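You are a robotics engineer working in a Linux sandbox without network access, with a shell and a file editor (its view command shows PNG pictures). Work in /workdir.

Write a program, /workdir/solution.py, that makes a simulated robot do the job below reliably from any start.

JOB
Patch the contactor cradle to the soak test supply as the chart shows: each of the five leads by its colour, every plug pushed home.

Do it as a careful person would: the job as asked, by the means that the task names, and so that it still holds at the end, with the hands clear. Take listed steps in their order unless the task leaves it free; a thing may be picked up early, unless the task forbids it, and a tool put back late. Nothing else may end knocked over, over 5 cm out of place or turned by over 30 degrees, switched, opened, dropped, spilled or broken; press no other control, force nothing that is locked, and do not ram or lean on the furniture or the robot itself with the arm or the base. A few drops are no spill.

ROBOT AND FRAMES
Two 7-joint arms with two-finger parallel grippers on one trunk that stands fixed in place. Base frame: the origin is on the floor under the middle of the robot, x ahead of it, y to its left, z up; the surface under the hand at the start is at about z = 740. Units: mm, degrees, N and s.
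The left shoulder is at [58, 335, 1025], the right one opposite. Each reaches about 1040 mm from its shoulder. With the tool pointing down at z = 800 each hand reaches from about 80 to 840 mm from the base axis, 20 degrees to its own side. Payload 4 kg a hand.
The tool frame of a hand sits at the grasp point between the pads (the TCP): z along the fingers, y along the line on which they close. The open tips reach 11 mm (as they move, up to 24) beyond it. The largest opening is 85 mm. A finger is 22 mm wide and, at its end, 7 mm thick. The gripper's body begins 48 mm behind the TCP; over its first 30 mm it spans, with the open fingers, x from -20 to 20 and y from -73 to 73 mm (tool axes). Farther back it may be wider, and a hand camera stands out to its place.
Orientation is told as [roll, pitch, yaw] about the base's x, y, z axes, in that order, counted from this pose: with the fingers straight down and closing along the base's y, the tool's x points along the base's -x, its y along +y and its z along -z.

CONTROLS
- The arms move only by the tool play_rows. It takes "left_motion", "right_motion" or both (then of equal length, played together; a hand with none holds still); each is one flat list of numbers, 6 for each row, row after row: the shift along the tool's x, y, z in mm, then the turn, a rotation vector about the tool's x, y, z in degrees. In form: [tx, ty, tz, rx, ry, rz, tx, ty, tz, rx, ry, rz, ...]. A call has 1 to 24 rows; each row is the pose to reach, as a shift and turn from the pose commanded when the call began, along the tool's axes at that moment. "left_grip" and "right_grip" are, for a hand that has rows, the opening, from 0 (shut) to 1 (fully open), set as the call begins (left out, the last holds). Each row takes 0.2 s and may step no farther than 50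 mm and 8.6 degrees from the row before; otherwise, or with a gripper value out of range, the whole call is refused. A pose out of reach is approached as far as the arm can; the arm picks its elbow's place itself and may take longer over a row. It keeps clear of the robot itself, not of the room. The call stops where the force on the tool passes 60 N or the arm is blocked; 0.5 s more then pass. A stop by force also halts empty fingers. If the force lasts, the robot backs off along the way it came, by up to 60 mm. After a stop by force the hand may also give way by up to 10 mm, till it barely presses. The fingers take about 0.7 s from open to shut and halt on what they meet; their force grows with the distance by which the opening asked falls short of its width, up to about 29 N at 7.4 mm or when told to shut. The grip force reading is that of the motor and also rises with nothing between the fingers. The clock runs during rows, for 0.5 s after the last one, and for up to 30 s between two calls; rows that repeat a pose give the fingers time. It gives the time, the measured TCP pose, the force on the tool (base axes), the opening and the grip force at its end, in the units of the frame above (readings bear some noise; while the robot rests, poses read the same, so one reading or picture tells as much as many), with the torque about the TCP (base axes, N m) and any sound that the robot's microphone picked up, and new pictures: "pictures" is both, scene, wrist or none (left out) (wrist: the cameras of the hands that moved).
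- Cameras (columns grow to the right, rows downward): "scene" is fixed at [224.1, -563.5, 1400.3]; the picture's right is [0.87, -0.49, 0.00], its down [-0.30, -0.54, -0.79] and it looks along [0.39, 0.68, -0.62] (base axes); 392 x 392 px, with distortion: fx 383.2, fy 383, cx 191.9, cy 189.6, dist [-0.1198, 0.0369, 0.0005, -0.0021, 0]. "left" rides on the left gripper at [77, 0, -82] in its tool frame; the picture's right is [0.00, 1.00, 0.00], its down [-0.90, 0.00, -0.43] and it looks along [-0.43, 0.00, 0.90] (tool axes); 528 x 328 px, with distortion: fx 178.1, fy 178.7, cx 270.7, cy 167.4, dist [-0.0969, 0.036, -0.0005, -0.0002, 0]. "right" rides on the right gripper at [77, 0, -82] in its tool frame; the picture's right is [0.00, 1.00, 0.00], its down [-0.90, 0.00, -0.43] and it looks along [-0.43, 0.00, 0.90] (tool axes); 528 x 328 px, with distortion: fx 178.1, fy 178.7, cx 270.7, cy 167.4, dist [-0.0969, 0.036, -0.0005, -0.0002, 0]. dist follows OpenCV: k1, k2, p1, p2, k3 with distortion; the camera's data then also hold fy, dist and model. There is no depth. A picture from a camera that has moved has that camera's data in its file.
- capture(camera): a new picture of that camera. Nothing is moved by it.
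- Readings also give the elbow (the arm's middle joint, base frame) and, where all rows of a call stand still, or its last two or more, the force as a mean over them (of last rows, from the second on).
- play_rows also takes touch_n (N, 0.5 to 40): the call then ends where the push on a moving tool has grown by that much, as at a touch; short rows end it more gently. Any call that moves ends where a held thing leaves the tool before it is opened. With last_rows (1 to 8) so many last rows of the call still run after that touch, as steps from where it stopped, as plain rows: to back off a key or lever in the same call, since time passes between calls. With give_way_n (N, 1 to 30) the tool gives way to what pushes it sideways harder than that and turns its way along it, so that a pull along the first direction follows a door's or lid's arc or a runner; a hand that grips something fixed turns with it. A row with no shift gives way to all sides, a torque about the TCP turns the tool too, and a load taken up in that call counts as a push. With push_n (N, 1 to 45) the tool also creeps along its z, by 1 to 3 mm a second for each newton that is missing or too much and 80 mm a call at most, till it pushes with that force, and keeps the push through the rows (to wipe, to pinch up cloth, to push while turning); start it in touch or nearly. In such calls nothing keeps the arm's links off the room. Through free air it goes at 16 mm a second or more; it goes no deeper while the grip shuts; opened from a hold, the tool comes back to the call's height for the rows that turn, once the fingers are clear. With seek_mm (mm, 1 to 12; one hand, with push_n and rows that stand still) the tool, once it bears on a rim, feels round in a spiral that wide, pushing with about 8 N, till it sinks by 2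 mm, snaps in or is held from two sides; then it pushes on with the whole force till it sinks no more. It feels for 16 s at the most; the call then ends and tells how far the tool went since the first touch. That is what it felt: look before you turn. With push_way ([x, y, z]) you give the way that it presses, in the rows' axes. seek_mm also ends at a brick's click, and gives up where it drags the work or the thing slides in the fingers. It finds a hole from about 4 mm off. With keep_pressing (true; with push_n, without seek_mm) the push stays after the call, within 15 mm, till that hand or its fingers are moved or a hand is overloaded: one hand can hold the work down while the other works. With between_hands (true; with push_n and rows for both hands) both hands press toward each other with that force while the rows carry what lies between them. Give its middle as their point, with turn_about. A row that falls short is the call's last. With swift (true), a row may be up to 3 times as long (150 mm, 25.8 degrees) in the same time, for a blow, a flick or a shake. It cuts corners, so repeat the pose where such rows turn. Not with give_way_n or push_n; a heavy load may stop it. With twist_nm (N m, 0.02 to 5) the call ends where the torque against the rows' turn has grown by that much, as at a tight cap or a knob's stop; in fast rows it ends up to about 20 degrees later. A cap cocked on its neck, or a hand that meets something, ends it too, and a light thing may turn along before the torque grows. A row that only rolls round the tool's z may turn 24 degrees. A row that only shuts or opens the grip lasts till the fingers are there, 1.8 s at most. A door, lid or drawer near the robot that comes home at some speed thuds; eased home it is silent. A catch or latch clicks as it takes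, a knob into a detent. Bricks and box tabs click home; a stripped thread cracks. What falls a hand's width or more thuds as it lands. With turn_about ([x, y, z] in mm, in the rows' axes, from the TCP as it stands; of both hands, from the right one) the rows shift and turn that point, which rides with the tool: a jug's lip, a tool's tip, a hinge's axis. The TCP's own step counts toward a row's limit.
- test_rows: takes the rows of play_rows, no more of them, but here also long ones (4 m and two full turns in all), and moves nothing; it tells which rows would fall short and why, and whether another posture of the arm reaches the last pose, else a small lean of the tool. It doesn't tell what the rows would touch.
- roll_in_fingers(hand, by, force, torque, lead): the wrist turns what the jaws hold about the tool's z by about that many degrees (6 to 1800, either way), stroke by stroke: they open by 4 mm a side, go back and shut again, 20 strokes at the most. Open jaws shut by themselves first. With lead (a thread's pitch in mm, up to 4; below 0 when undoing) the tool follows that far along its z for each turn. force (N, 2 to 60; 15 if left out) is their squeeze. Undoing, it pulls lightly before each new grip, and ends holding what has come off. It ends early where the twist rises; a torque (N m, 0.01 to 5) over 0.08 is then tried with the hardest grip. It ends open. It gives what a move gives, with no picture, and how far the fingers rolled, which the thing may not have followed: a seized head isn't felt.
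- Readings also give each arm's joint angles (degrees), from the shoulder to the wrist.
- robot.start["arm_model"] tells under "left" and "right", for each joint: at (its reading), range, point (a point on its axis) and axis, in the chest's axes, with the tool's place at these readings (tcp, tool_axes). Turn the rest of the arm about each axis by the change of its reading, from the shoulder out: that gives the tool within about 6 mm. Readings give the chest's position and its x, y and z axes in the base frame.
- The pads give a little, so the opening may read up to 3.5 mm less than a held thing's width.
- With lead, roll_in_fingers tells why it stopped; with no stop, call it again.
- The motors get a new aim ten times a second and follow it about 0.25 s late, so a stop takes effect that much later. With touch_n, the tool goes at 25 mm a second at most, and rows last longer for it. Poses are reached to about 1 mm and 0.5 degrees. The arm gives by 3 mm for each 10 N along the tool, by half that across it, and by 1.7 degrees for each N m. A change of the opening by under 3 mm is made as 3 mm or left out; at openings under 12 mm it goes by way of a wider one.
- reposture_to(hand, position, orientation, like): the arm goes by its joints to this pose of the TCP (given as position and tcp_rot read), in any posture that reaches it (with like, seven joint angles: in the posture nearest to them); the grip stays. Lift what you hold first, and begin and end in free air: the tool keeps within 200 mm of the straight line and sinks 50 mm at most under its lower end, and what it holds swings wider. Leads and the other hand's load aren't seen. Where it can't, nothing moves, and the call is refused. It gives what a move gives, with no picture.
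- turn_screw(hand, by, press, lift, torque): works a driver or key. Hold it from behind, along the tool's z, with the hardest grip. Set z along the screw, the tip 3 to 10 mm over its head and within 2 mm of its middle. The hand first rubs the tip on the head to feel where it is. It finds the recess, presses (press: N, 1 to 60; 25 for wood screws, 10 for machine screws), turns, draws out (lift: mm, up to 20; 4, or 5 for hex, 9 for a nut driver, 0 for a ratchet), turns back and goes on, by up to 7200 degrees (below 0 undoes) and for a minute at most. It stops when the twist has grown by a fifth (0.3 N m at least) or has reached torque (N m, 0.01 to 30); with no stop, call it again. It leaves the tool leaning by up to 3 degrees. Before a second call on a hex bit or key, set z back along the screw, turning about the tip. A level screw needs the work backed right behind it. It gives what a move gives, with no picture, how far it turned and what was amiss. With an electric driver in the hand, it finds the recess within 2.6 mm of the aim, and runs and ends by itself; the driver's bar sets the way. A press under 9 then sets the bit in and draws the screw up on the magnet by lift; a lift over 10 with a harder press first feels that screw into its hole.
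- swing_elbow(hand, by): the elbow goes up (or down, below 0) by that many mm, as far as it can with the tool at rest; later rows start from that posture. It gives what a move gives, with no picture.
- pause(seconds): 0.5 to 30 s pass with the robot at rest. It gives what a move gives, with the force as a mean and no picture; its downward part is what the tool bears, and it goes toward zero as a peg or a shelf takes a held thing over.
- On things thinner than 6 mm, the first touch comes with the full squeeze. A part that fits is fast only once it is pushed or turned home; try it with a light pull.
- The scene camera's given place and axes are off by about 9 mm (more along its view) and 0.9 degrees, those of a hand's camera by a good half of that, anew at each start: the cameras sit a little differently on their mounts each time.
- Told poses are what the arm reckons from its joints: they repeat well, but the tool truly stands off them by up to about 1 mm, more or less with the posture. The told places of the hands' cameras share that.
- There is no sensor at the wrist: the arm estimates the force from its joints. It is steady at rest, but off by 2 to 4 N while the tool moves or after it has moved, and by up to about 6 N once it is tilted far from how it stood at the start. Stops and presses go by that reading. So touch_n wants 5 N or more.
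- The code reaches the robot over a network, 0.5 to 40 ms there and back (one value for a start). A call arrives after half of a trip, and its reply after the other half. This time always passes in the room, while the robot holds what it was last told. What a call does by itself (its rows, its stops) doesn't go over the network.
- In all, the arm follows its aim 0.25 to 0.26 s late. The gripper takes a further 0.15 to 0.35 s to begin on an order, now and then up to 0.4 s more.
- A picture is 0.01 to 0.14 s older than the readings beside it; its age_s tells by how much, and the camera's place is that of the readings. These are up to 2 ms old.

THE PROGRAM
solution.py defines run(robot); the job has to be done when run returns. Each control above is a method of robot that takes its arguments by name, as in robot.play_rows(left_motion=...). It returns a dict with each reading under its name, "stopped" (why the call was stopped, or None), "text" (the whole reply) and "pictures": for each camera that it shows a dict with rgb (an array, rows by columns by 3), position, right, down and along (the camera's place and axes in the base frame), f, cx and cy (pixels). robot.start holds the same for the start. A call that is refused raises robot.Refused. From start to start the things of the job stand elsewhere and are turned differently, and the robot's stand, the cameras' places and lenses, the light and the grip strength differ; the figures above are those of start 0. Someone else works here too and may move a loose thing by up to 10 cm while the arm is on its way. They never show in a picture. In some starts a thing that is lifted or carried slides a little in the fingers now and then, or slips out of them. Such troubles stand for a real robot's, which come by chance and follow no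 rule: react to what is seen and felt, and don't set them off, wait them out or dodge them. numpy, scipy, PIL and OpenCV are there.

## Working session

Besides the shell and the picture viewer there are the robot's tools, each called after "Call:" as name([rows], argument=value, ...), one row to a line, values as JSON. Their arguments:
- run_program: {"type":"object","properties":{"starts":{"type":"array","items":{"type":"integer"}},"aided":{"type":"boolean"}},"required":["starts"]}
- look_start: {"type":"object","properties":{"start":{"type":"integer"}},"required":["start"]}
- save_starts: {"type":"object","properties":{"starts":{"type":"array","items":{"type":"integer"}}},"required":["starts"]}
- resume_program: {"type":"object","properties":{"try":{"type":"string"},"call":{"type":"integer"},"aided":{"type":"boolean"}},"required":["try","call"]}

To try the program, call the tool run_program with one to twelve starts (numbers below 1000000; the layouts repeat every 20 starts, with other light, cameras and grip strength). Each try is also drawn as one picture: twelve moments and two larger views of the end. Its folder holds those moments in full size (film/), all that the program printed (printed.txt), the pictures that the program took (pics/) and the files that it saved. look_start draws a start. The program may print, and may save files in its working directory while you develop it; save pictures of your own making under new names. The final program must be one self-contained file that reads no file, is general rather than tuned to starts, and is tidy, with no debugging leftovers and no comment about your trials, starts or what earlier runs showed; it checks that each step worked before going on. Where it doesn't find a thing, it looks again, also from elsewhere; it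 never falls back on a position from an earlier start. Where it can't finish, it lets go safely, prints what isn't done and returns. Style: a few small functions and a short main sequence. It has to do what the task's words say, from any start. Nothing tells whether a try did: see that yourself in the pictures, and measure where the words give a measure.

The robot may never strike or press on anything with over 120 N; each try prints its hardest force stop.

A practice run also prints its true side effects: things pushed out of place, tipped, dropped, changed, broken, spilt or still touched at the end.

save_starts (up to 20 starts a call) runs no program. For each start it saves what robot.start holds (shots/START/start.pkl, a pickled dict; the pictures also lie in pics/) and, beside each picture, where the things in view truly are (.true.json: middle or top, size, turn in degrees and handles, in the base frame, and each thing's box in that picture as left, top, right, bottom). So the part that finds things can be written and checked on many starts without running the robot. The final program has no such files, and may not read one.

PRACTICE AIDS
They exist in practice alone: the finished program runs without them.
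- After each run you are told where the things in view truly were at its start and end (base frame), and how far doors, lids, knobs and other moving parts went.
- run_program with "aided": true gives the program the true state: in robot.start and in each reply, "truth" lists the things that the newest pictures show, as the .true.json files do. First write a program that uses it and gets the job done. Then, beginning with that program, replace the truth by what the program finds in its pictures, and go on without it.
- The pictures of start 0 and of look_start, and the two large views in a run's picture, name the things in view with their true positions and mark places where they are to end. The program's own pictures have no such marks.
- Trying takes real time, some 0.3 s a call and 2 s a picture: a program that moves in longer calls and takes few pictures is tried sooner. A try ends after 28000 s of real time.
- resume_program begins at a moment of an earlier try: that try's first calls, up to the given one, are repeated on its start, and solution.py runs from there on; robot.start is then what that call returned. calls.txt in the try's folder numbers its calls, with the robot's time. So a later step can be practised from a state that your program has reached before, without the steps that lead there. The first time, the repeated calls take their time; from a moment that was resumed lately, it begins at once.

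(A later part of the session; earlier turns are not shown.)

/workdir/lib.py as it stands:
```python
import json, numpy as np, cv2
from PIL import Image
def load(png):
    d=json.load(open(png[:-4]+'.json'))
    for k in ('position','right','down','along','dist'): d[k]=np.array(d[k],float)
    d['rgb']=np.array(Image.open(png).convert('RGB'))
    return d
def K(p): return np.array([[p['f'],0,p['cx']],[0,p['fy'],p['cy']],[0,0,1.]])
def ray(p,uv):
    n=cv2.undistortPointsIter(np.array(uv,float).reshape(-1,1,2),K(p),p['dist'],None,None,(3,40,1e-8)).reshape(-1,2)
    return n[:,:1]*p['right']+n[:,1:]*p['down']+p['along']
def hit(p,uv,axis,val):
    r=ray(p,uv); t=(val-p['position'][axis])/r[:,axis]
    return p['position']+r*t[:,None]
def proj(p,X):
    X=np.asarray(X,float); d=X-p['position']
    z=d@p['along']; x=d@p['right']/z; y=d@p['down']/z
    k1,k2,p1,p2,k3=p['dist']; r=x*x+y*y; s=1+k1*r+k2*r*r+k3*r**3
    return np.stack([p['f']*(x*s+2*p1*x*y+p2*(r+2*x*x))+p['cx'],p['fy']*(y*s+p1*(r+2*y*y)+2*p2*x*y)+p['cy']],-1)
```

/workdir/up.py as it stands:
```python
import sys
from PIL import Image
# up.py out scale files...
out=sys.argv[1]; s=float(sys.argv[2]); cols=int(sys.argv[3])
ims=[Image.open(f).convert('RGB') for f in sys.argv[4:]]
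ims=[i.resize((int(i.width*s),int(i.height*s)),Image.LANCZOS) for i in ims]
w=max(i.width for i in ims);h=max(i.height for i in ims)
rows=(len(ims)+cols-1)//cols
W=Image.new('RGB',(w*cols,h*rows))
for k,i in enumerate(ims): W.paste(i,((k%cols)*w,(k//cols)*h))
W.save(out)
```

View /workdir/v/a.png

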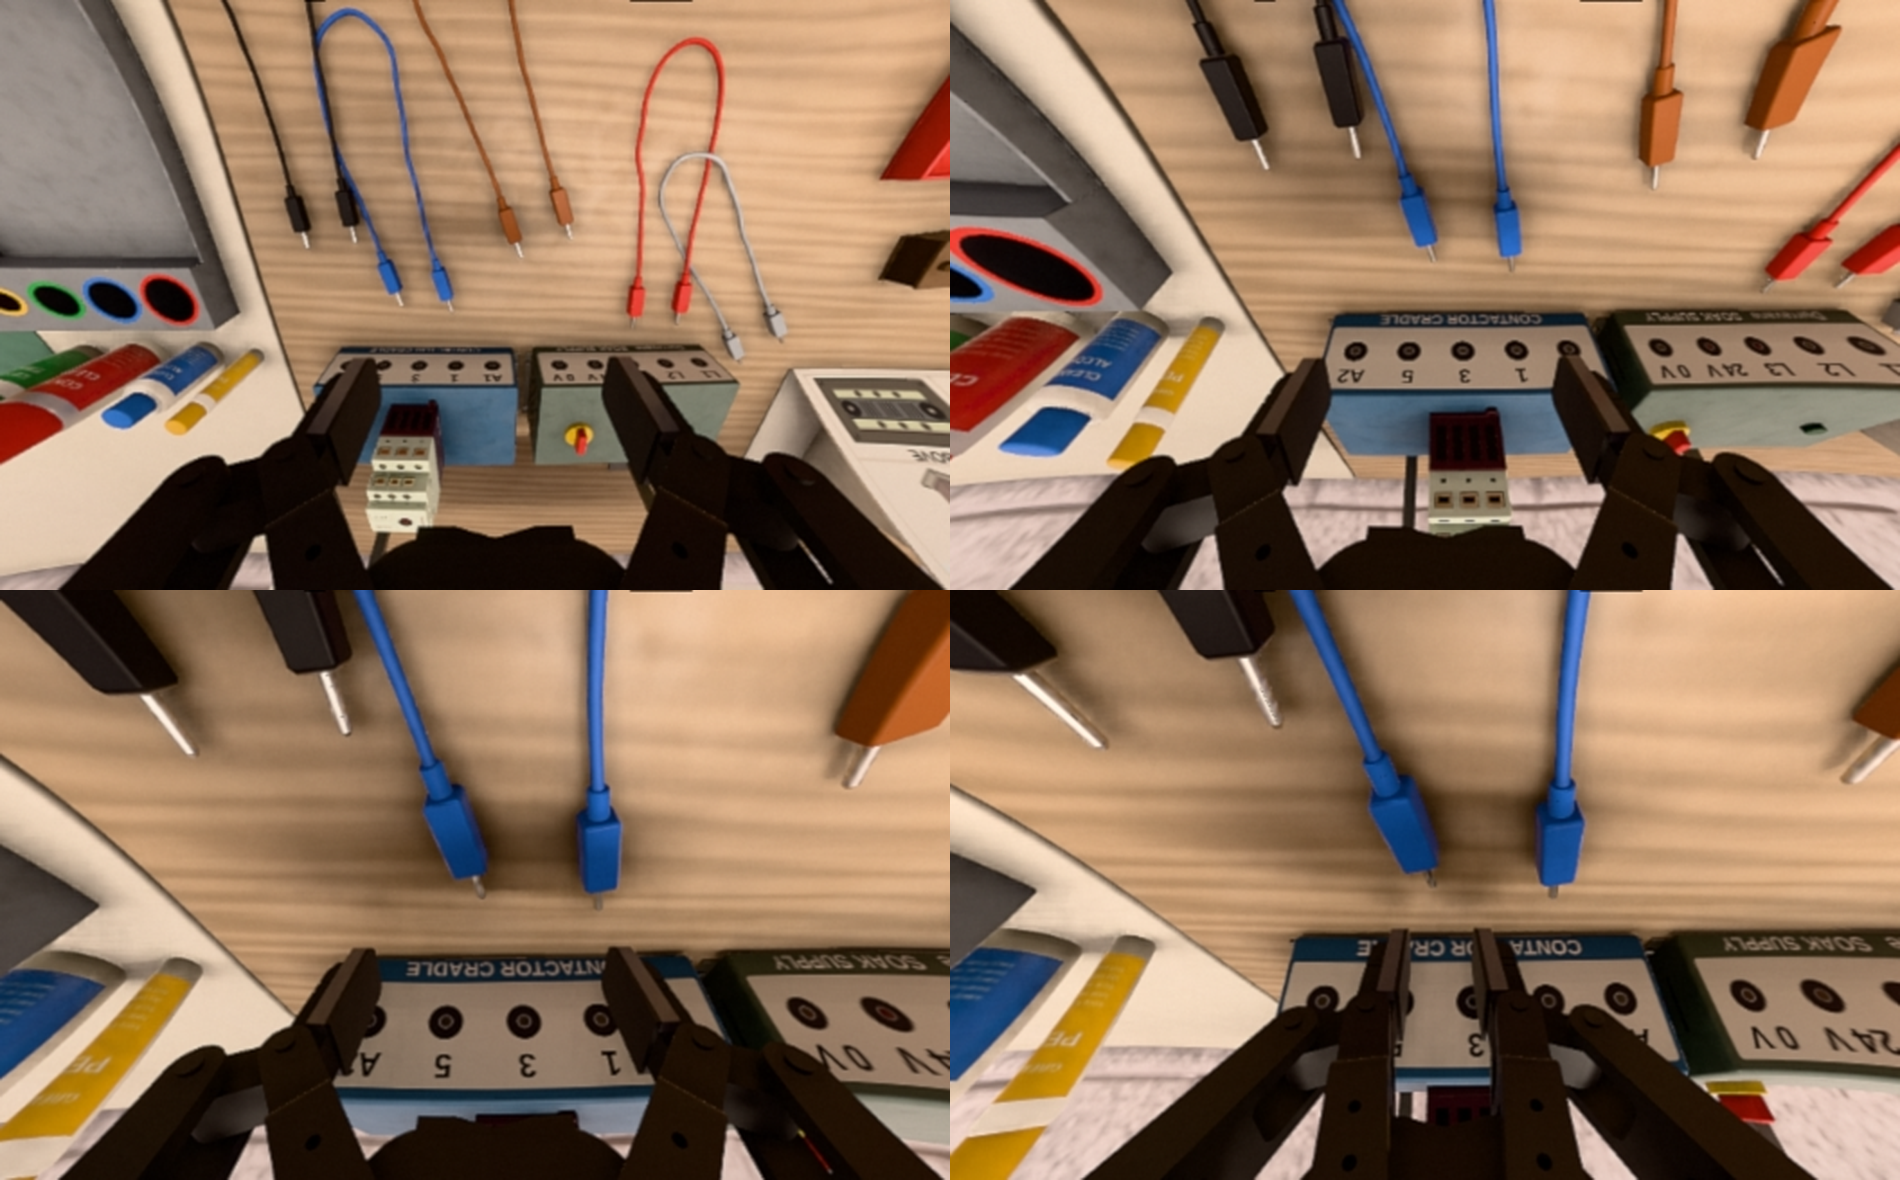

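View /workdir/v/b.png

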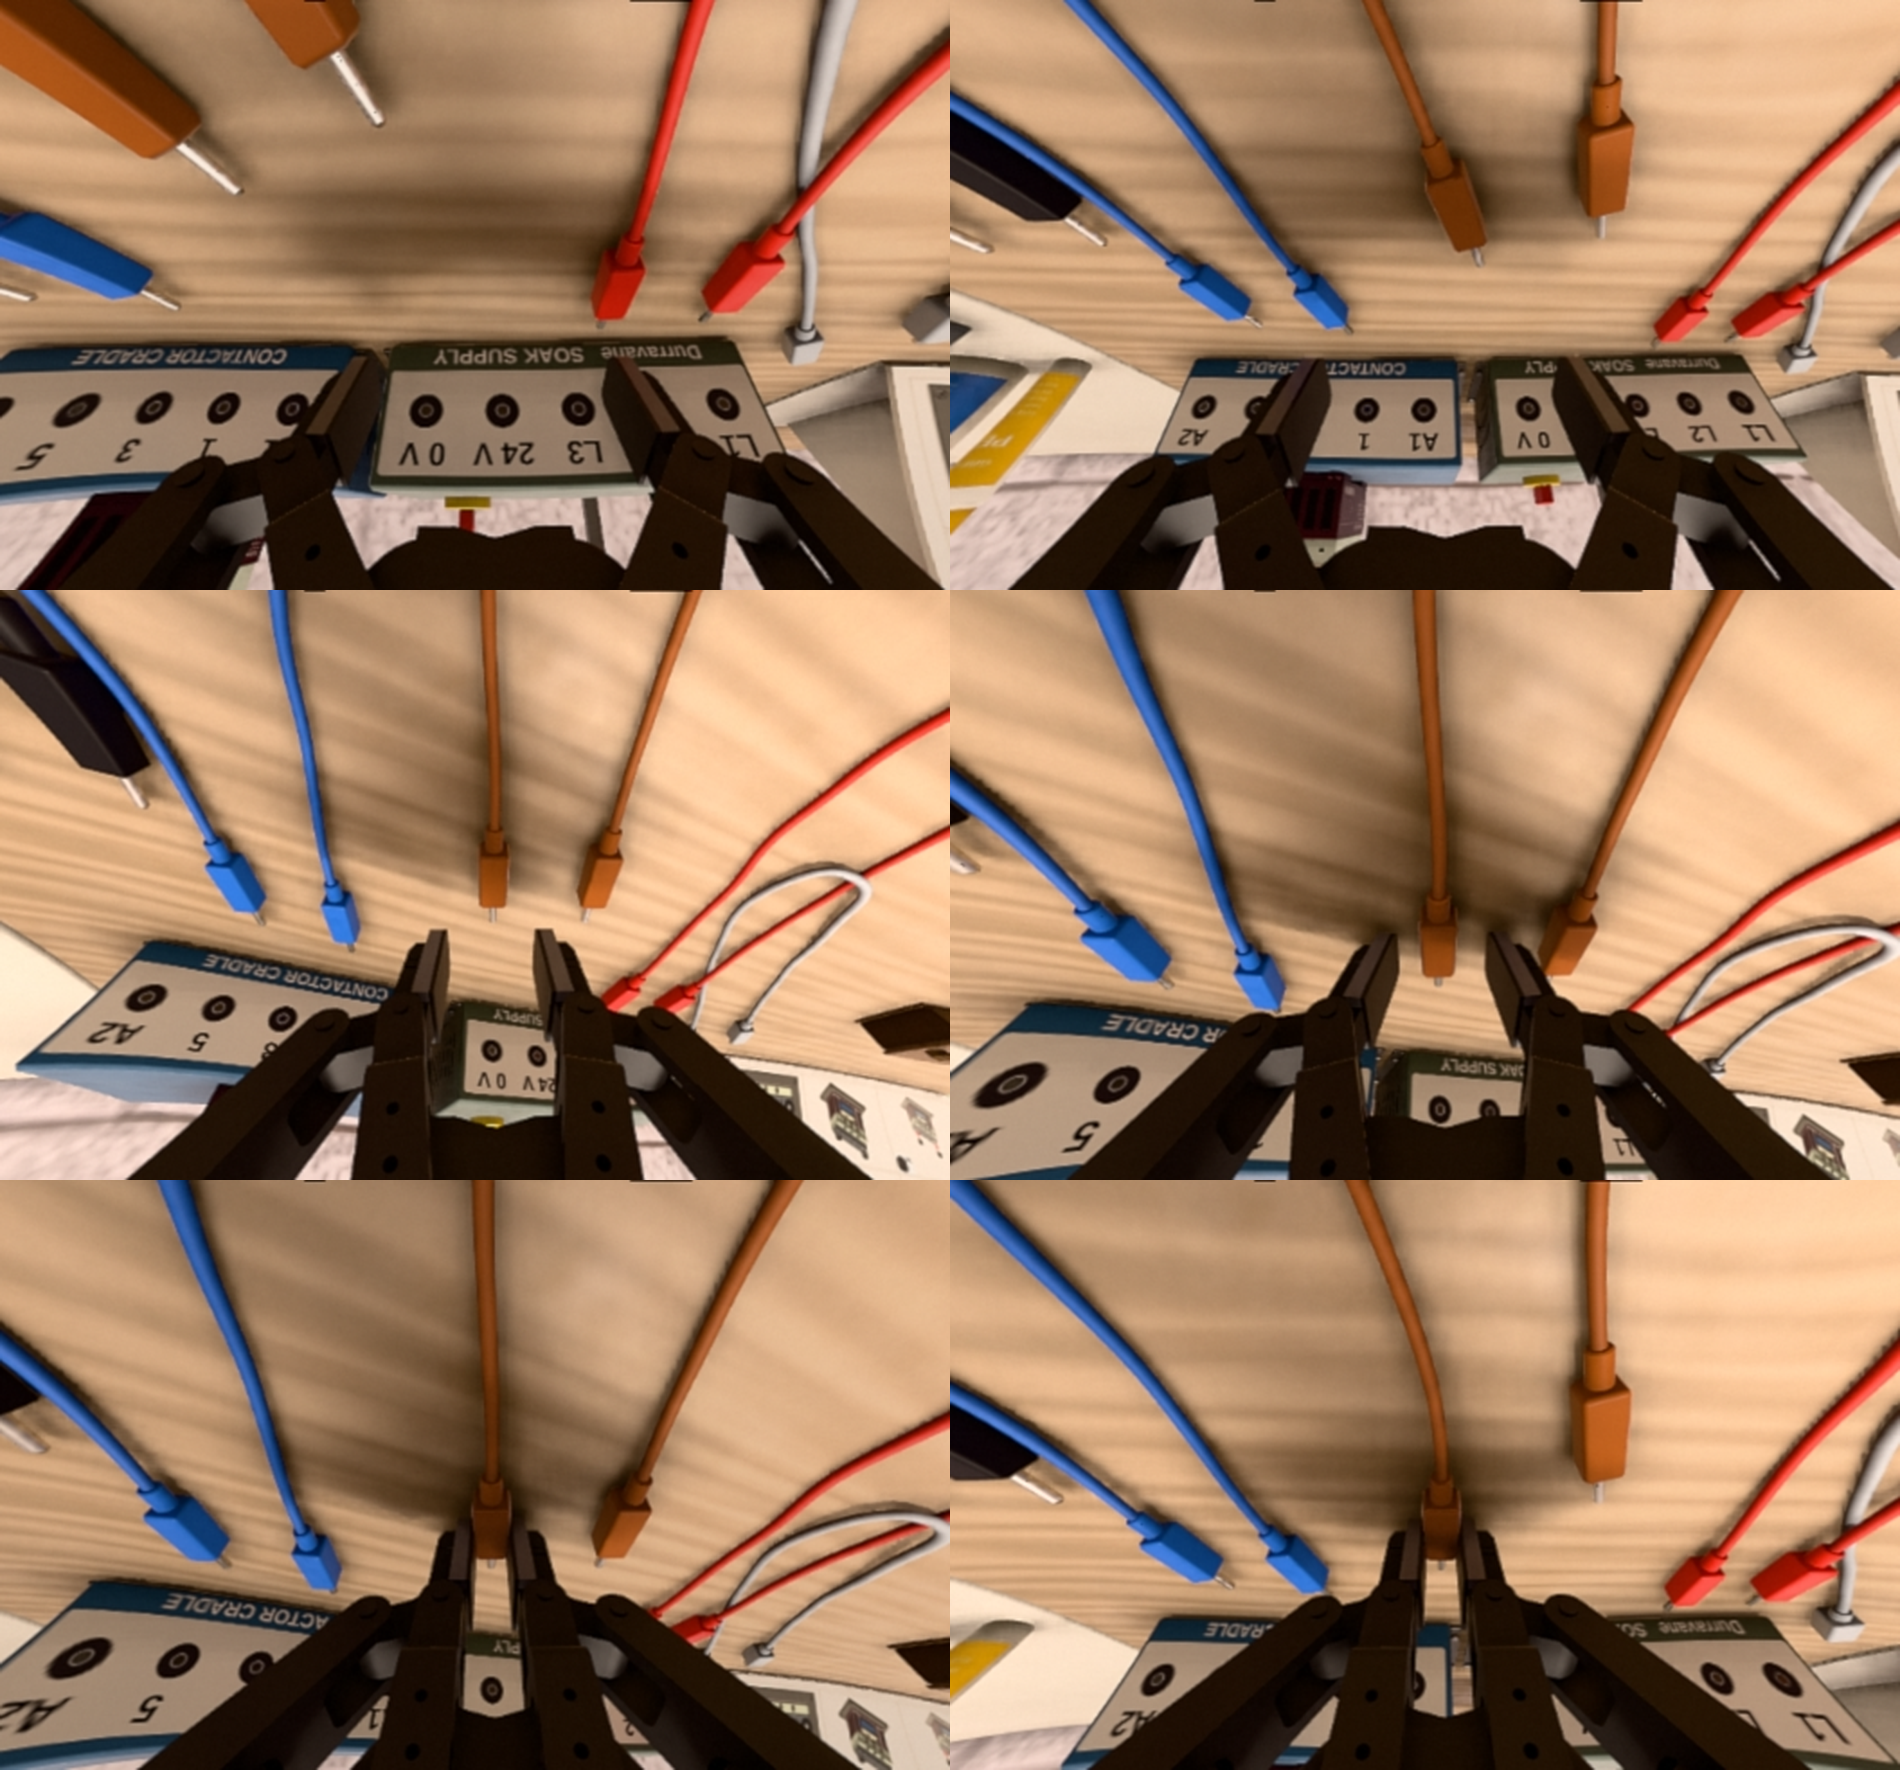

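View /workdir/runs/002_start0/film.png

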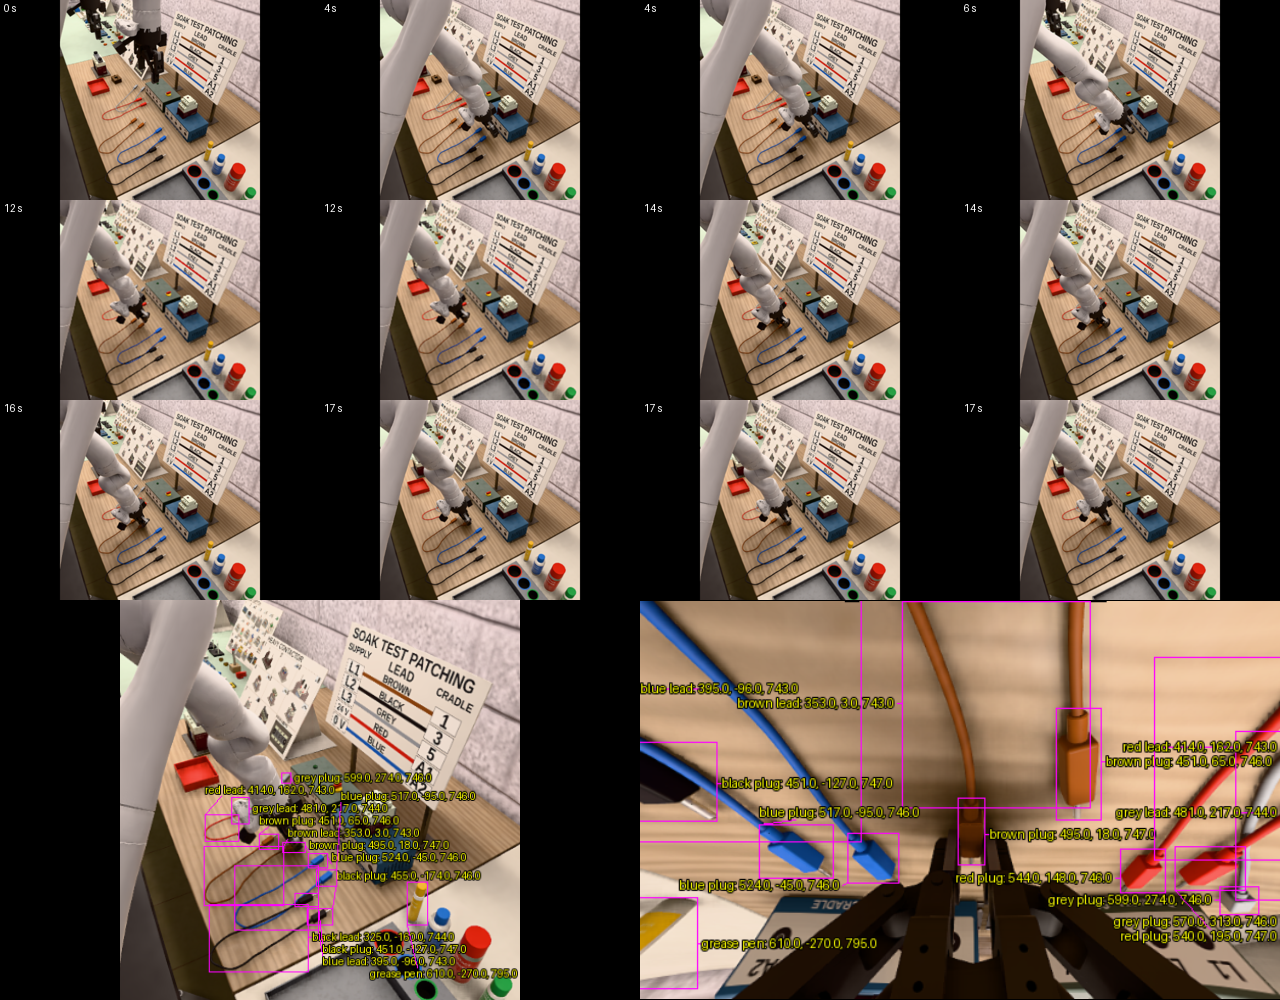

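```bash
cd /workdir; python3 - <<'E'
from lib import *
from scipy.optimize import least_squares
from scipy.spatial.transform import Rotation as Rot
np.set_printoptions(precision=2,suppress=True,linewidth=150)
P={i:load(f'runs/002_start0/pics/{i:03d}_right.png') for i in (1,2,3,4,5,6,7,9,10,11)}
a=P[3]['rgb'][190:290,190:500]; b=P[5]['rgb'][180:280,190:500]; c=P[2]['rgb'][0:150,110:420]; d=P[11]['rgb'][80:230,190:500]
Image.fromarray(cv2.resize(np.vstack([a,b,d]),None,fx=4,fy=4,interpolation=cv2.INTER_CUBIC)).save('v/a.png')
# rectified top view of plugs
p=P[2]
xs=np.arange(400,560,0.2); ys=np.arange(-200,-20,0.2)
X,Y=np.meshgrid(xs,ys)
uv=proj(p,np.stack([X,Y,np.full_like(X,746.5)],-1)).astype(np.float32)
Image.fromarray(cv2.remap(p['rgb'],uv[...,0],uv[...,1],cv2.INTER_CUBIC)).save('v/b.png')
E
```

```text
(no output)
```

View /workdir/v/a.png

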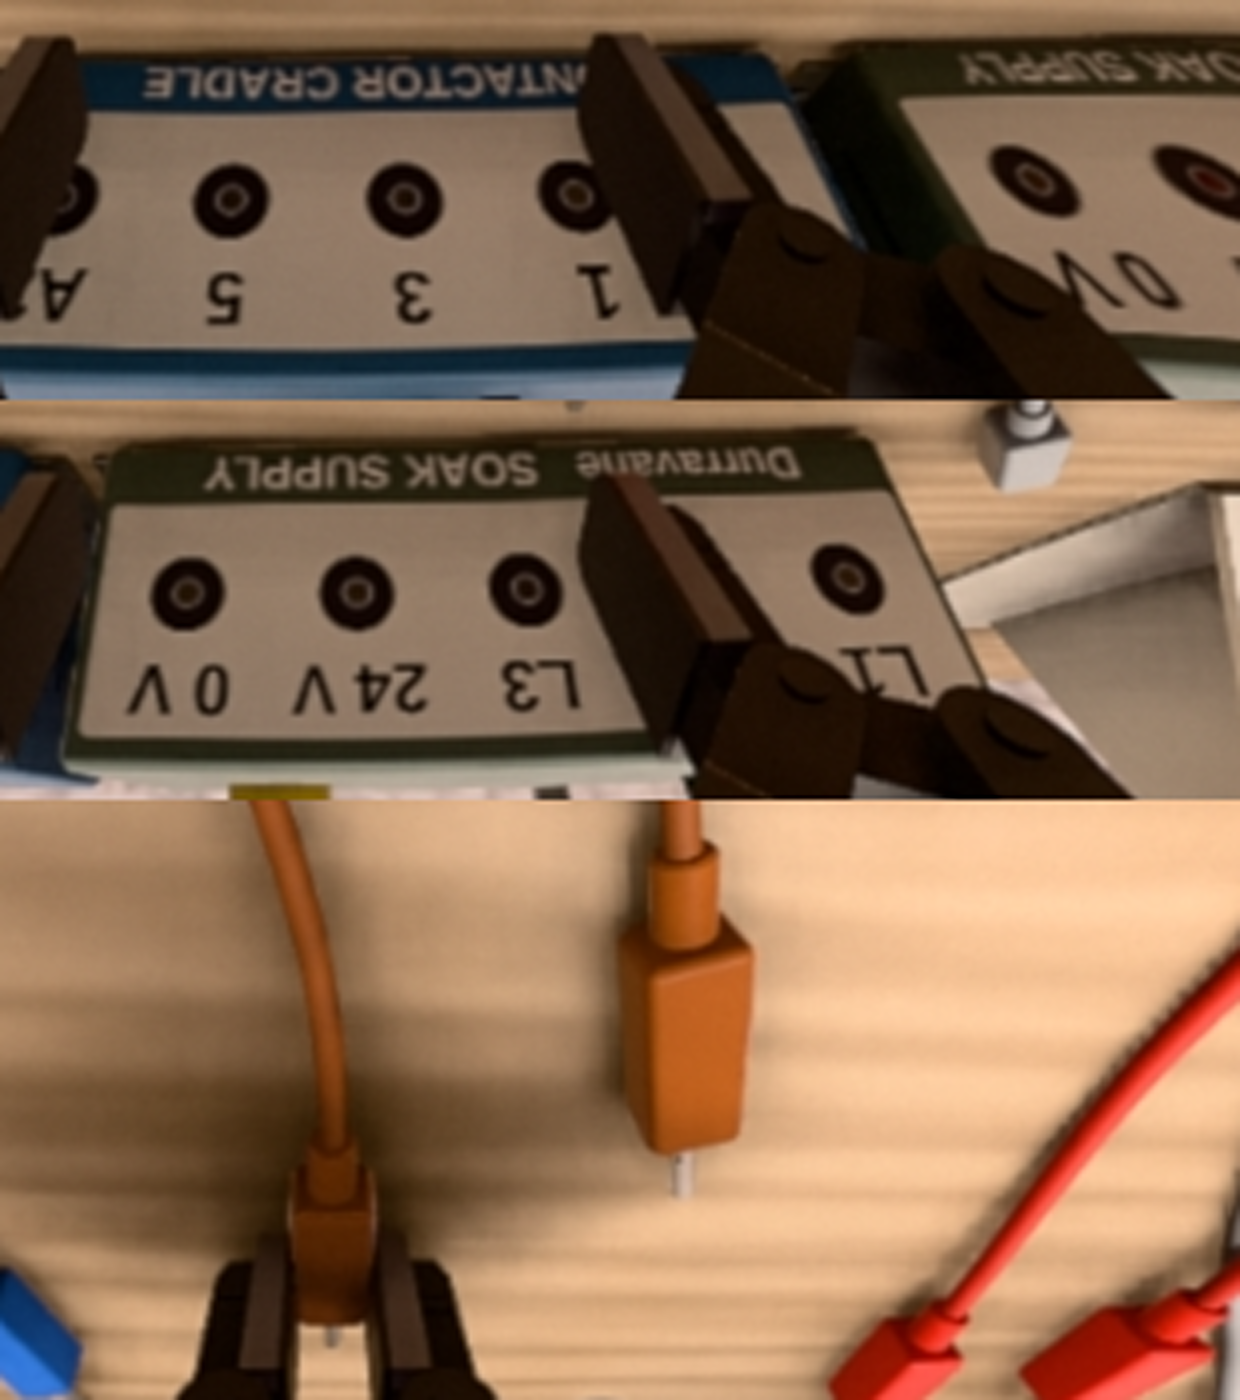

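View /workdir/v/b.png

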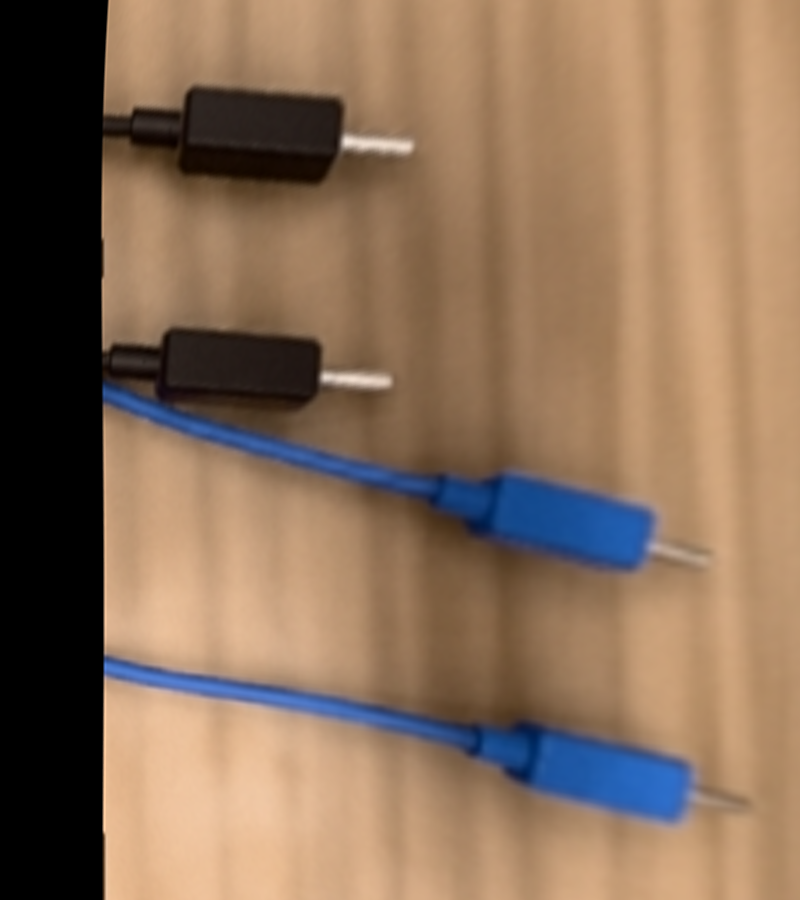

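```bash
cd /workdir; cat > t1.py <<'E'
from lib import *
from scipy.optimize import least_squares
from scipy.spatial.transform import Rotation as Rot
np.set_printoptions(precision=2,suppress=True,linewidth=150)
P={i:load(f'runs/002_start0/pics/{i:03d}_right.png') for i in (1,2,3,4,5,6,7,9,10,11)}
def discs(p):
    g=p['rgb'].astype(np.float32).mean(2)
    bg=cv2.morphologyEx(g,cv2.MORPH_CLOSE,cv2.getStructuringElement(cv2.MORPH_ELLIPSE,(31,31)))
    big=cv2.resize(g/(bg+1),None,fx=4,fy=4,interpolation=cv2.INTER_CUBIC)
    cs,_=cv2.findContours((big<0.55).astype(np.uint8),cv2.RETR_LIST,cv2.CHAIN_APPROX_NONE)
    out=[]
    for c in cs:
        if len(c)<50: continue
        (x,y),(a,b),t=e=cv2.fitEllipse(c)
        if min(a,b)<24 or max(a,b)>160: continue
        q=(c[:,0]-[x,y])@np.array([[np.cos(np.radians(t)),-np.sin(np.radians(t))],[np.sin(np.radians(t)),np.cos(np.radians(t))]])
        r=np.hypot(q[:,0]/a*2,q[:,1]/b*2)
        if r.std()<0.03 and cv2.contourArea(c,True)<0: out.append(((c[:,0]+.5)/4-.5))
    return out
obs=[]
for i,p in P.items():
    for c in discs(p):
        X=hit(p,c,0,596.); (y,z),(a,b),t=cv2.fitEllipse(X[:,1:].astype(np.float32))
        if 755<z<790 and 11<a<19 and b<20:
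            obs.append((i,proj(p,[596,y,z]),y,z,a,b))
ys=np.array([-138,-103,-68,-33,2,80,112,144,176,208.])
for o in obs: print(o[0],np.array(o[2:]))
k=[int(np.argmin(abs(ys-o[2]))) for o in obs]
def cam(p,m):
    B=np.stack([p['right'],p['down'],p['along']],1); q=dict(p); q['position']=p['position']+B@m[:3]
    B2=B@Rot.from_rotvec(m[3:],degrees=True).as_matrix(); q['right'],q['down'],q['along']=B2.T; return q
def res(v):
    S=v[6:].reshape(-1,3)
    return np.r_[np.concatenate([proj(cam(P[o[0]],v[:6]),S[j])-o[1] for o,j in zip(obs,k)]),v[:3]/10,v[3:6]/1]
r=least_squares(res,np.r_[np.zeros(6),np.c_[np.full(10,596),ys,np.full(10,770)].ravel()],loss='soft_l1')
print(r.x[:6]);print(r.x[6:].reshape(-1,3));print(res(r.x).std())
E
python3 t1.py | tail -70 | paste - - 
```

```text
2 [-105.2   774.31   15.17   15.46]	2 [-141.36  774.53   15.25   15.36]
2 [-68.81 774.08  15.37  15.47]	2 [-32.41 773.75  15.24  15.74]
2 [ 71.13 772.95  15.32  15.73]	2 [107.81 772.67  15.28  15.75]
2 [218.41 771.89  15.06  15.76]	2 [181.52 772.17  15.    15.69]
2 [144.64 772.47  15.22  15.97]	3 [-104.56  775.16   15.72   15.8 ]
3 [-68.19 774.96  15.8   15.86]	3 [ 72.01 774.13  15.6   16.06]
3 [108.79 773.97  15.73  16.14]	4 [  4.13 774.97  15.65  15.79]
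4 [ 71.02 774.65  15.6   15.89]	4 [107.53 774.37  15.57  15.99]
5 [ 69.14 775.47  15.61  15.76]	5 [105.38 775.27  15.67  15.76]
5 [-105.26  776.54   15.37   15.76]	5 [141.76 775.05  15.67  15.76]
5 [-33.26 776.11  15.4   15.63]	5 [-69.3  776.28  15.37  15.72]
5 [214.57 774.67  15.58  15.86]	6 [  3.25 775.43  15.29  15.48]
6 [-32.89 775.65  15.39  15.45]	6 [ 69.54 774.99  15.33  15.48]
6 [-140.91  776.27   15.17   15.48]	6 [178.5  774.35  15.18  15.57]
6 [214.91 774.1   15.38  15.64]	7 [107.34 774.35  15.15  15.4 ]
7 [ 70.87 774.6   15.13  15.44]	7 [-68.21 775.23  15.36  15.61]
7 [-104.42  775.39   15.38   15.78]	7 [-140.5   775.61   15.46   15.79]
9 [ 70.76 774.74  15.26  15.62]	9 [-104.49  775.67   15.52   15.77]
10 [ 69.93 774.82  15.39  15.53]	10 [-105.16  775.31   15.55   15.83]
10 [-141.27  775.47   15.66   15.97]	11 [-140.84  775.98   15.41   15.63]
11 [216.28 774.19  15.56  15.94]	11 [179.66 774.41  15.54  15.83]
[-1.11  1.91 -3.29 -0.06  0.03  0.25]	[[ 593.77 -141.93  779.19]
 [ 593.38 -105.76  779.31]	 [ 593.35  -69.7   779.42]
 [ 593.51  -34.01  779.3 ]	 [ 593.12    2.02  779.39]
 [ 593.     67.96  779.34]	 [ 592.96  104.06  779.36]
 [ 593.13  140.14  779.13]	 [ 592.49  175.5   779.45]
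 [ 592.74  211.84  779.28]]	0.20812978389884712
```

```bash
cd /workdir; cat > solution.py <<'E'
import numpy as np
from scipy.spatial.transform import Rotation as Rot
np.set_printoptions(precision=1,suppress=True,linewidth=200)
R0=np.diag([-1.,1,-1])
T=17
def rot(rpy): return Rot.from_euler('xyz',rpy,degrees=True).as_matrix()@R0
class A:
    def __init__(s,robot,hand): s.r=robot; s.h=hand; s.st=robot.start
    def pose(s): return np.array(s.st[s.h+'_position']),rot(s.st[s.h+'_tcp_rot'])
    def play(s,rows,tag='',grip=None,**kw):
        if grip is not None: kw[s.h+'_grip']=grip/85
        s.st=s.r.play_rows(**{s.h+'_motion':np.ravel(rows).tolist()},**kw)
        print(tag,'->',s.st[s.h+'_position'],s.st[s.h+'_tcp_rot'],s.st[s.h+'_force'],s.st[s.h+'_ft_torque'],s.st[s.h+'_width'],s.st[s.h+'_gripper_force'],s.st['stopped'],s.st['clock'],[l for l in s.st['text'].split('\n') if not l.startswith(('left','right','chest','clock'))])
        return s.st
    def go(s,p,yaw,step=35,**kw):
        p0,Ra=s.pose(); d=Ra.T@(np.array(p,float)-p0); w=Rot.from_matrix(Ra.T@rot([0,-T,yaw])).as_rotvec(degrees=True)
        n=int(max(1,np.ceil(np.linalg.norm(d)/step),np.ceil(np.linalg.norm(w)/7)))
        return s.play([np.r_[d,w]*(i+1)/n for i in range(n)],f'go {np.array(p)}',**kw)
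    def by(s,d,n=1,**kw):
        d=s.pose()[1].T@np.array(d,float)
        return s.play([np.r_[d,0,0,0]*(i+1)/n for i in range(n)],'by',**kw)
def pick(a,c,yaw):
    u=np.array([np.cos(np.radians(yaw)),np.sin(np.radians(yaw)),0]); p=np.r_[c,0]-12*u
    a.go(p+[0,0,830],yaw,grip=28,pictures='wrist')
    a.go(p+[0,0,775],yaw)
    a.go(p+[0,0,767.5],yaw,pictures='wrist')
    a.by([0,0,0],grip=0,pictures='wrist')
    a.by([0,0,45],3,pictures='wrist')
def near(st,name,c):
    ts=[t for t in st['truth'] if t['name']==name]
    t=min(ts,key=lambda t:np.hypot(*(np.array(t['centre'][:2])-c))); print(t); return t
def run(robot):
    a=A(robot,'right')
    a.go([480,0,900],0)
    pick(a,[468,19],21)
    z=779.3+21
    a.go([535,-34,z],0);a.go([545,-34,z],0);a.go([545,-34,z],0,pictures='both');near(a.st,'brown plug',[560,-34])
    for i in range(15):
        a.by([2,0,0])
        if a.st['right_force'][0]<-30: break
    a.by([0,0,0],pictures='both');near(a.st,'brown plug',[560,-34])
    a.by([0,0,0],grip=24,pictures='wrist')
    a.by([-10,0,50],3,pictures='wrist');near(a.st,'brown plug',[560,-34])
    a.go([450,50,900],0,pictures='both')
    t=near(a.st,'brown plug',[451,64])
    pick(a,t['centre'][:2],t['yaw']+90)
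    a.go([480,150,z+30],0)
    a.go([535,210,z+2],0);a.go([545,210,z+2],0);a.go([545,210,z+2],0,pictures='both');near(a.st,'brown plug',[560,210])
    way=(a.pose()[1].T@[1,0,0]).tolist()
    a.play([[0]*6]*3,'seek',push_n=25,seek_mm=4,push_way=way,pictures='both');near(a.st,'brown plug',[560,210])
    print(a.st['text'])
    a.by([0,0,0],grip=24,pictures='wrist')
    a.by([-10,0,50],3,pictures='wrist')
    a.go([450,50,950],0,pictures='both')
E
```

```text
(no output)
```

Call:
run_program(starts=[0], aided=true)

```text
start 0: the program ran to its end; ended at 62 s after 41 calls; force stops 0; side effects: none; picture: runs/003_start0/film.png
truly, at the start (base frame, mm): brown lead middle [340.0, -3.0, 743.0]; brown plug middle [451.0, 64.0, 746.0], turned -69.0 degrees; brown plug middle [468.0, 19.0, 746.0], turned -69.0 degrees; black lead middle [325.0, -160.0, 744.0]; black plug middle [451.0, -127.0, 747.0], turned -86.0 degrees; black plug middle [455.0, -174.0, 746.0], turned -86.0 degrees; grey lead middle [481.0, 217.0, 744.0]; grey plug middle [570.0, 313.0, 746.0], turned -54.0 degrees; grey plug middle [599.0, 274.0, 746.0], turned -54.0 degrees; red lead middle [414.0, 162.0, 743.0]; red plug middle [540.0, 195.0, 747.0], turned -85.0 degrees; red plug middle [544.0, 148.0, 746.0], turned -85.0 degrees; blue lead middle [395.0, -96.0, 743.0]; blue plug middle [524.0, -45.0, 746.0], turned -77.0 degrees; blue plug middle [517.0, -95.0, 746.0], turned -76.0 degrees; grease pen middle [610.0, -270.0, 795.0], turned -90.0 degrees
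truly, at the end (base frame, mm): brown lead middle [457.0, 40.0, 754.0]; brown plug middle [570.0, 157.0, 759.0], turned -52.0 degrees; brown plug middle [577.0, -34.0, 778.0], turned -90.0 degrees; black lead middle [325.0, -160.0, 744.0]; black plug middle [451.0, -127.0, 747.0], turned -86.0 degrees; black plug middle [455.0, -174.0, 746.0], turned -86.0 degrees; grey lead middle [481.0, 217.0, 744.0]; grey plug middle [570.0, 313.0, 746.0], turned -54.0 degrees; grey plug middle [599.0, 274.0, 746.0], turned -54.0 degrees; red lead middle [414.0, 162.0, 743.0]; red plug middle [540.0, 195.0, 747.0], turned -85.0 degrees; red plug middle [544.0, 147.0, 746.0], turned -85.0 degrees; blue lead middle [395.0, -96.0, 743.0]; blue plug middle [524.0, -45.0, 746.0], turned -77.0 degrees; blue plug middle [517.0, -95.0, 746.0], turned -76.0 degrees; grease pen middle [610.0, -270.0, 795.0], turned -90.0 degrees
9.0 []
go [446.4  66.7 767.5] -> [447.1, 66.8, 767.4] [0.1, -16.7, 51.0] [1.1, 0.4, 0.1] [-0.04, 0.0, 0.14] 28.1 0.2 None 29.7 []
by -> [447.0, 66.1, 767.4] [0.0, -16.7, 51.0] [1.2, 0.6, 0.0] [-0.11, -0.02, 0.18] 12.7 28.7 None 31.0 []
by -> [446.7, 65.8, 812.2] [0.0, -16.7, 51.0] [0.3, 1.0, 0.0] [-0.19, -0.13, 0.07] 12.7 29.1 None 32.1 []
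go [480.  150.  830.3] -> [479.5, 150.4, 830.7] [0.0, -17.3, 0.0] [0.9, 0.7, 0.6] [-0.1, 0.09, 0.03] 13.3 28.6 None 34.2 []
go [535.  210.  802.3] -> [483.4, 152.9, 828.5] [0.0, -17.2, 0.0] [1.0, 0.4, -0.2] [-0.12, -0.03, 0.11] 13.3 28.8 None 34.9 []
go [545.  210.  802.3] -> [483.4, 152.9, 828.9] [0.1, -17.2, 0.0] [1.1, 0.5, -0.2] [-0.12, -0.02, 0.11] 13.3 29.0 None 35.6 []
go [545.  210.  802.3] -> [483.4, 152.9, 828.8] [0.0, -17.2, 0.0] [1.1, 0.4, -0.1] [-0.11, 0.0, 0.12] 12.7 29.4 None 36.3 []
{'name': 'brown plug', 'centre': [495.0, 153.0, 808.0], 'size': [13.0, 13.0, 58.0], 'yaw': -90.0, 'tilt': 91, 'foot_top_z': [801.0, 815.0]}
seek -> [554.3, 154.5, 829.1] [0.2, -16.5, 0.0] [-8.1, 0.8, -0.2] [-0.05, -0.06, 0.07] 12.7 28.5 None 57.6 ['the right tool went since the first touch: [0.1, 0.3, 0.5]']
{'name': 'brown plug', 'centre': [566.0, 155.0, 808.0], 'size': [13.0, 13.0, 58.0], 'yaw': -90.0, 'tilt': 90, 'foot_top_z': [801.0, 815.0]}
clock: 57.6
left_position: [382.9, 254.7, 1120.5]
left_tcp_rot: [0.0, 0.0, 0.2]
left_force: [-0.7, -0.5, -0.4]
left_mean force: [-0.84, -0.16, -0.64]
left_ft_torque: [0.08, -0.21, 0.14]
left_width: 85.3
left_gripper_force: 0.0
left_joint angles: [-22.0, 4.3, -37.7, 89.4, 2.6, 87.3, 164.1]
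left_elbow: [82.8, 346.2, 1444.9]
right_position: [554.3, 154.5, 829.1]
right_tcp_rot: [0.2, -16.5, 0.0]
right_force: [-8.1, 0.8, -0.2]
right_mean force: [-6.3, -0.02, 0.38]
right_ft_torque: [-0.05, -0.06, 0.07]
right_width: 12.7
right_gripper_force: 28.5
right_joint angles: [43.3, 57.0, -15.3, 59.4, 30.5, 57.2, 114.2]
right_elbow: [320.0, -93.1, 1255.8]
right joints allow a turn about the tool's z of: [330.0, -70.0]
the right tool went since the first touch: [0.1, 0.3, 0.5]
chest position: [-0.4, -0.2, 1024.9]
chest axes: [[1.0, 0.0, 0.0002], [0.0, 1.0, 0.0], [-0.0002, 0.0, 1.0]]
by -> [554.3, 154.7, 829.0] [0.3, -16.5, 0.0] [0.0, 0.4, 0.0] [-0.04, -0.19, 0.03] 23.9 0.1 None 59.2 []
by -> [549.9, 152.2, 880.7] [0.1, -16.9, 0.1] [0.1, 0.0, -0.4] [0.0, -0.06, 0.11] 23.9 0.0 None 60.3 []
go [450  50 950] -> [449.1, 49.6, 950.3] [0.2, -17.3, -0.4] [1.0, -0.8, 0.1] [0.09, 0.15, 0.21] 23.9 0.0 None 61.8 []
```

```bash
cd /workdir; head -40 runs/003_start0/printed.txt | cut -c1-190; cd runs/003_start0/pics; ls *right.png | tr '\n' ' '; python3 /workdir/up.py /workdir/v/a.png 1.2 3 $(ls *right.png | sed -n '5,30p')
```

```text
go [480   0 900] -> [479.6, -0.5, 899.2] [-0.2, -17.0, 0.1] [0.9, -0.2, 0.6] [0.0, 0.14, 0.15] 85.3 0.1 None 1.9 []
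go [456.8  14.7 830. ] -> [457.1, 15.3, 831.0] [0.2, -17.0, 20.8] [0.6, 0.6, -0.8] [-0.22, -0.1, 0.16] 28.1 0.0 None 3.5 []
go [456.8  14.7 775. ] -> [456.5, 14.4, 774.6] [0.2, -17.0, 20.8] [-0.4, 0.6, -0.2] [-0.08, -0.17, 0.05] 28.1 0.1 None 4.4 []
go [456.8  14.7 767.5] -> [456.6, 14.6, 767.1] [-0.2, -17.3, 21.5] [-0.2, 0.8, 0.6] [0.02, -0.15, 0.16] 28.1 0.0 None 5.1 []
by -> [456.5, 14.6, 767.3] [-0.2, -17.3, 21.5] [-0.2, 0.7, 1.0] [0.01, -0.15, 0.14] 13.3 28.8 None 6.4 []
by -> [457.4, 14.9, 813.1] [-0.2, -17.3, 21.4] [-0.1, 0.5, -1.1] [-0.09, -0.2, 0.11] 13.3 28.8 None 7.5 []
go [535.  -34.  800.3] -> [535.1, -33.8, 799.9] [-0.2, -16.9, 0.1] [-0.5, 0.7, -0.9] [-0.14, -0.19, 0.11] 13.3 29.0 None 9.0 []
go [545.  -34.  800.3] -> [545.2, -34.7, 800.1] [-0.1, -16.8, 0.0] [0.5, -0.3, -1.0] [-0.06, -0.06, 0.14] 13.3 28.7 None 9.7 []
go [545.  -34.  800.3] -> [544.2, -33.5, 800.5] [0.3, -17.1, 0.0] [0.8, -0.1, -0.4] [-0.03, -0.02, 0.05] 13.3 28.9 None 10.4 []
{'name': 'brown plug', 'centre': [556.0, -33.0, 780.0], 'size': [13.0, 13.0, 58.0], 'yaw': -90.0, 'tilt': 90, 'foot_top_z': [773.0, 786.0]}
by -> [546.5, -34.0, 799.8] [0.3, -17.1, -0.1] [1.3, 0.1, 0.0] [-0.01, 0.04, 0.08] 13.3 28.5 None 11.1 []
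by -> [548.3, -33.8, 800.0] [0.3, -17.1, -0.1] [0.4, 0.4, 0.4] [-0.01, -0.05, 0.08] 13.3 28.0 None 11.8 []
by -> [550.4, -33.6, 800.5] [0.4, -17.1, -0.1] [0.1, 0.5, 0.2] [0.08, -0.11, 0.1] 13.3 28.8 None 12.5 []
by -> [552.6, -34.0, 800.2] [0.3, -17.1, -0.1] [0.0, 0.2, -0.1] [0.02, -0.12, 0.12] 13.3 28.7 None 13.2 []
by -> [554.6, -33.9, 800.1] [0.3, -17.1, 0.0] [-0.7, 0.0, -0.7] [0.03, -0.2, 0.12] 13.3 29.1 None 13.9 []
by -> [556.0, -34.1, 799.3] [0.3, -16.9, -0.1] [-2.3, -1.0, -1.4] [0.13, 0.01, 0.16] 13.3 29.0 None 14.6 []
by -> [557.9, -34.1, 799.1] [0.2, -16.8, -0.2] [-2.3, -1.9, -1.2] [0.09, 0.04, 0.11] 13.3 29.2 None 15.3 []
by -> [558.5, -34.2, 799.2] [0.2, -16.7, -0.2] [-5.0, -1.9, -0.4] [0.05, 0.04, 0.09] 13.3 28.7 None 16.0 []
by -> [559.1, -34.1, 799.1] [0.2, -16.6, -0.1] [-6.6, -1.8, 0.0] [0.05, 0.09, 0.08] 12.7 29.0 None 16.7 []
by -> [561.7, -34.0, 799.1] [0.2, -16.7, -0.2] [-5.0, -2.4, -0.7] [0.04, 0.1, 0.12] 12.7 29.0 None 17.4 []
by -> [563.3, -33.9, 799.2] [0.2, -16.6, -0.1] [-6.5, -2.4, -0.2] [0.04, 0.17, 0.13] 12.7 28.5 None 18.1 []
by -> [563.7, -33.8, 799.3] [0.1, -16.5, -0.1] [-9.1, -2.7, 1.0] [-0.03, 0.14, 0.1] 12.7 29.0 None 18.8 []
by -> [564.3, -33.8, 799.3] [0.0, -16.3, -0.1] [-12.3, -2.9, 2.4] [-0.1, 0.15, 0.05] 12.7 28.4 None 19.5 []
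by -> [564.6, -33.8, 799.3] [0.0, -16.2, 0.0] [-13.7, -2.7, 2.5] [-0.07, 0.18, 0.06] 12.7 29.3 None 20.2 []
by -> [565.3, -33.7, 799.4] [0.0, -16.2, 0.0] [-16.0, -3.5, 3.6] [-0.08, 0.16, 0.03] 12.7 28.8 None 20.9 []
by -> [565.3, -33.7, 799.4] [0.0, -16.2, 0.0] [-16.0, -3.5, 3.5] [-0.1, 0.17, 0.03] 12.7 29.0 None 21.6 []
{'name': 'brown plug', 'centre': [577.0, -34.0, 778.0], 'size': [13.0, 13.0, 58.0], 'yaw': -90.0, 'tilt': 89, 'foot_top_z': [771.0, 785.0]}
by -> [565.4, -33.7, 799.6] [0.0, -16.1, -0.1] [-0.1, -0.2, 0.4] [-0.01, -0.08, 0.16] 23.9 0.1 None 23.4 []
by -> [562.7, -34.0, 849.6] [0.3, -17.1, -0.2] [0.6, 0.6, -0.5] [-0.14, 0.04, 0.07] 23.9 0.1 None 24.5 []
{'name': 'brown plug', 'centre': [577.0, -34.0, 778.0], 'size': [13.0, 13.0, 58.0], 'yaw': -90.0, 'tilt': 89, 'foot_top_z': [771.0, 785.0]}
go [450  50 900] -> [451.0, 49.7, 900.2] [0.0, -17.1, -0.1] [-0.3, 0.2, 0.3] [-0.1, -0.09, 0.11] 23.9 0.0 None 26.0 []
{'name': 'brown plug', 'centre': [454.0, 76.0, 746.0], 'size': [13.0, 13.0, 58.0], 'yaw': -39.0, 'tilt': 90, 'foot_top_z': [740.0, 753.0]}
go [446.4  66.7 830. ] -> [446.0, 68.0, 830.3] [0.0, -16.8, 51.2] [1.0, 1.7, 0.1] [-0.36, -0.08, 0.15] 28.1 0.0 None 28.1 []
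go [446.4  66.7 775. ] -> [445.8, 66.3, 775.1] [0.2, -17.2, 51.0] [0.1, 0.6, 0.4] [-0.19, -0.09, 0.09] 28.1 0.1 None 29.0 []
go [446.4  66.7 767.5] -> [447.1, 66.8, 767.4] [0.1, -16.7, 51.0] [1.1, 0.4, 0.1] [-0.04, 0.0, 0.14] 28.1 0.2 None 29.7 []
by -> [447.0, 66.1, 767.4] [0.0, -16.7, 51.0] [1.2, 0.6, 0.0] [-0.11, -0.02, 0.18] 12.7 28.7 None 31.0 []
by -> [446.7, 65.8, 812.2] [0.0, -16.7, 51.0] [0.3, 1.0, 0.0] [-0.19, -0.13, 0.07] 12.7 29.1 None 32.1 []
go [480.  150.  830.3] -> [479.5, 150.4, 830.7] [0.0, -17.3, 0.0] [0.9, 0.7, 0.6] [-0.1, 0.09, 0.03] 13.3 28.6 None 34.2 []
go [535.  210.  802.3] -> [483.4, 152.9, 828.5] [0.0, -17.2, 0.0] [1.0, 0.4, -0.2] [-0.12, -0.03, 0.11] 13.3 28.8 None 34.9 []
go [545.  210.  802.3] -> [483.4, 152.9, 828.9] [0.1, -17.2, 0.0] [1.1, 0.5, -0.2] [-0.12, -0.02, 0.11] 13.3 29.0 None 35.6 []
000_right.png 002_right.png 004_right.png 006_right.png 007_right.png 010_right.png 027_right.png 028_right.png 029_right.png 030_right.png 031_right.png 033_right.png 034_right.png 036_right.png 040_right.png 041_right.png 042_right.png 043_right.png 044_right.png 
```

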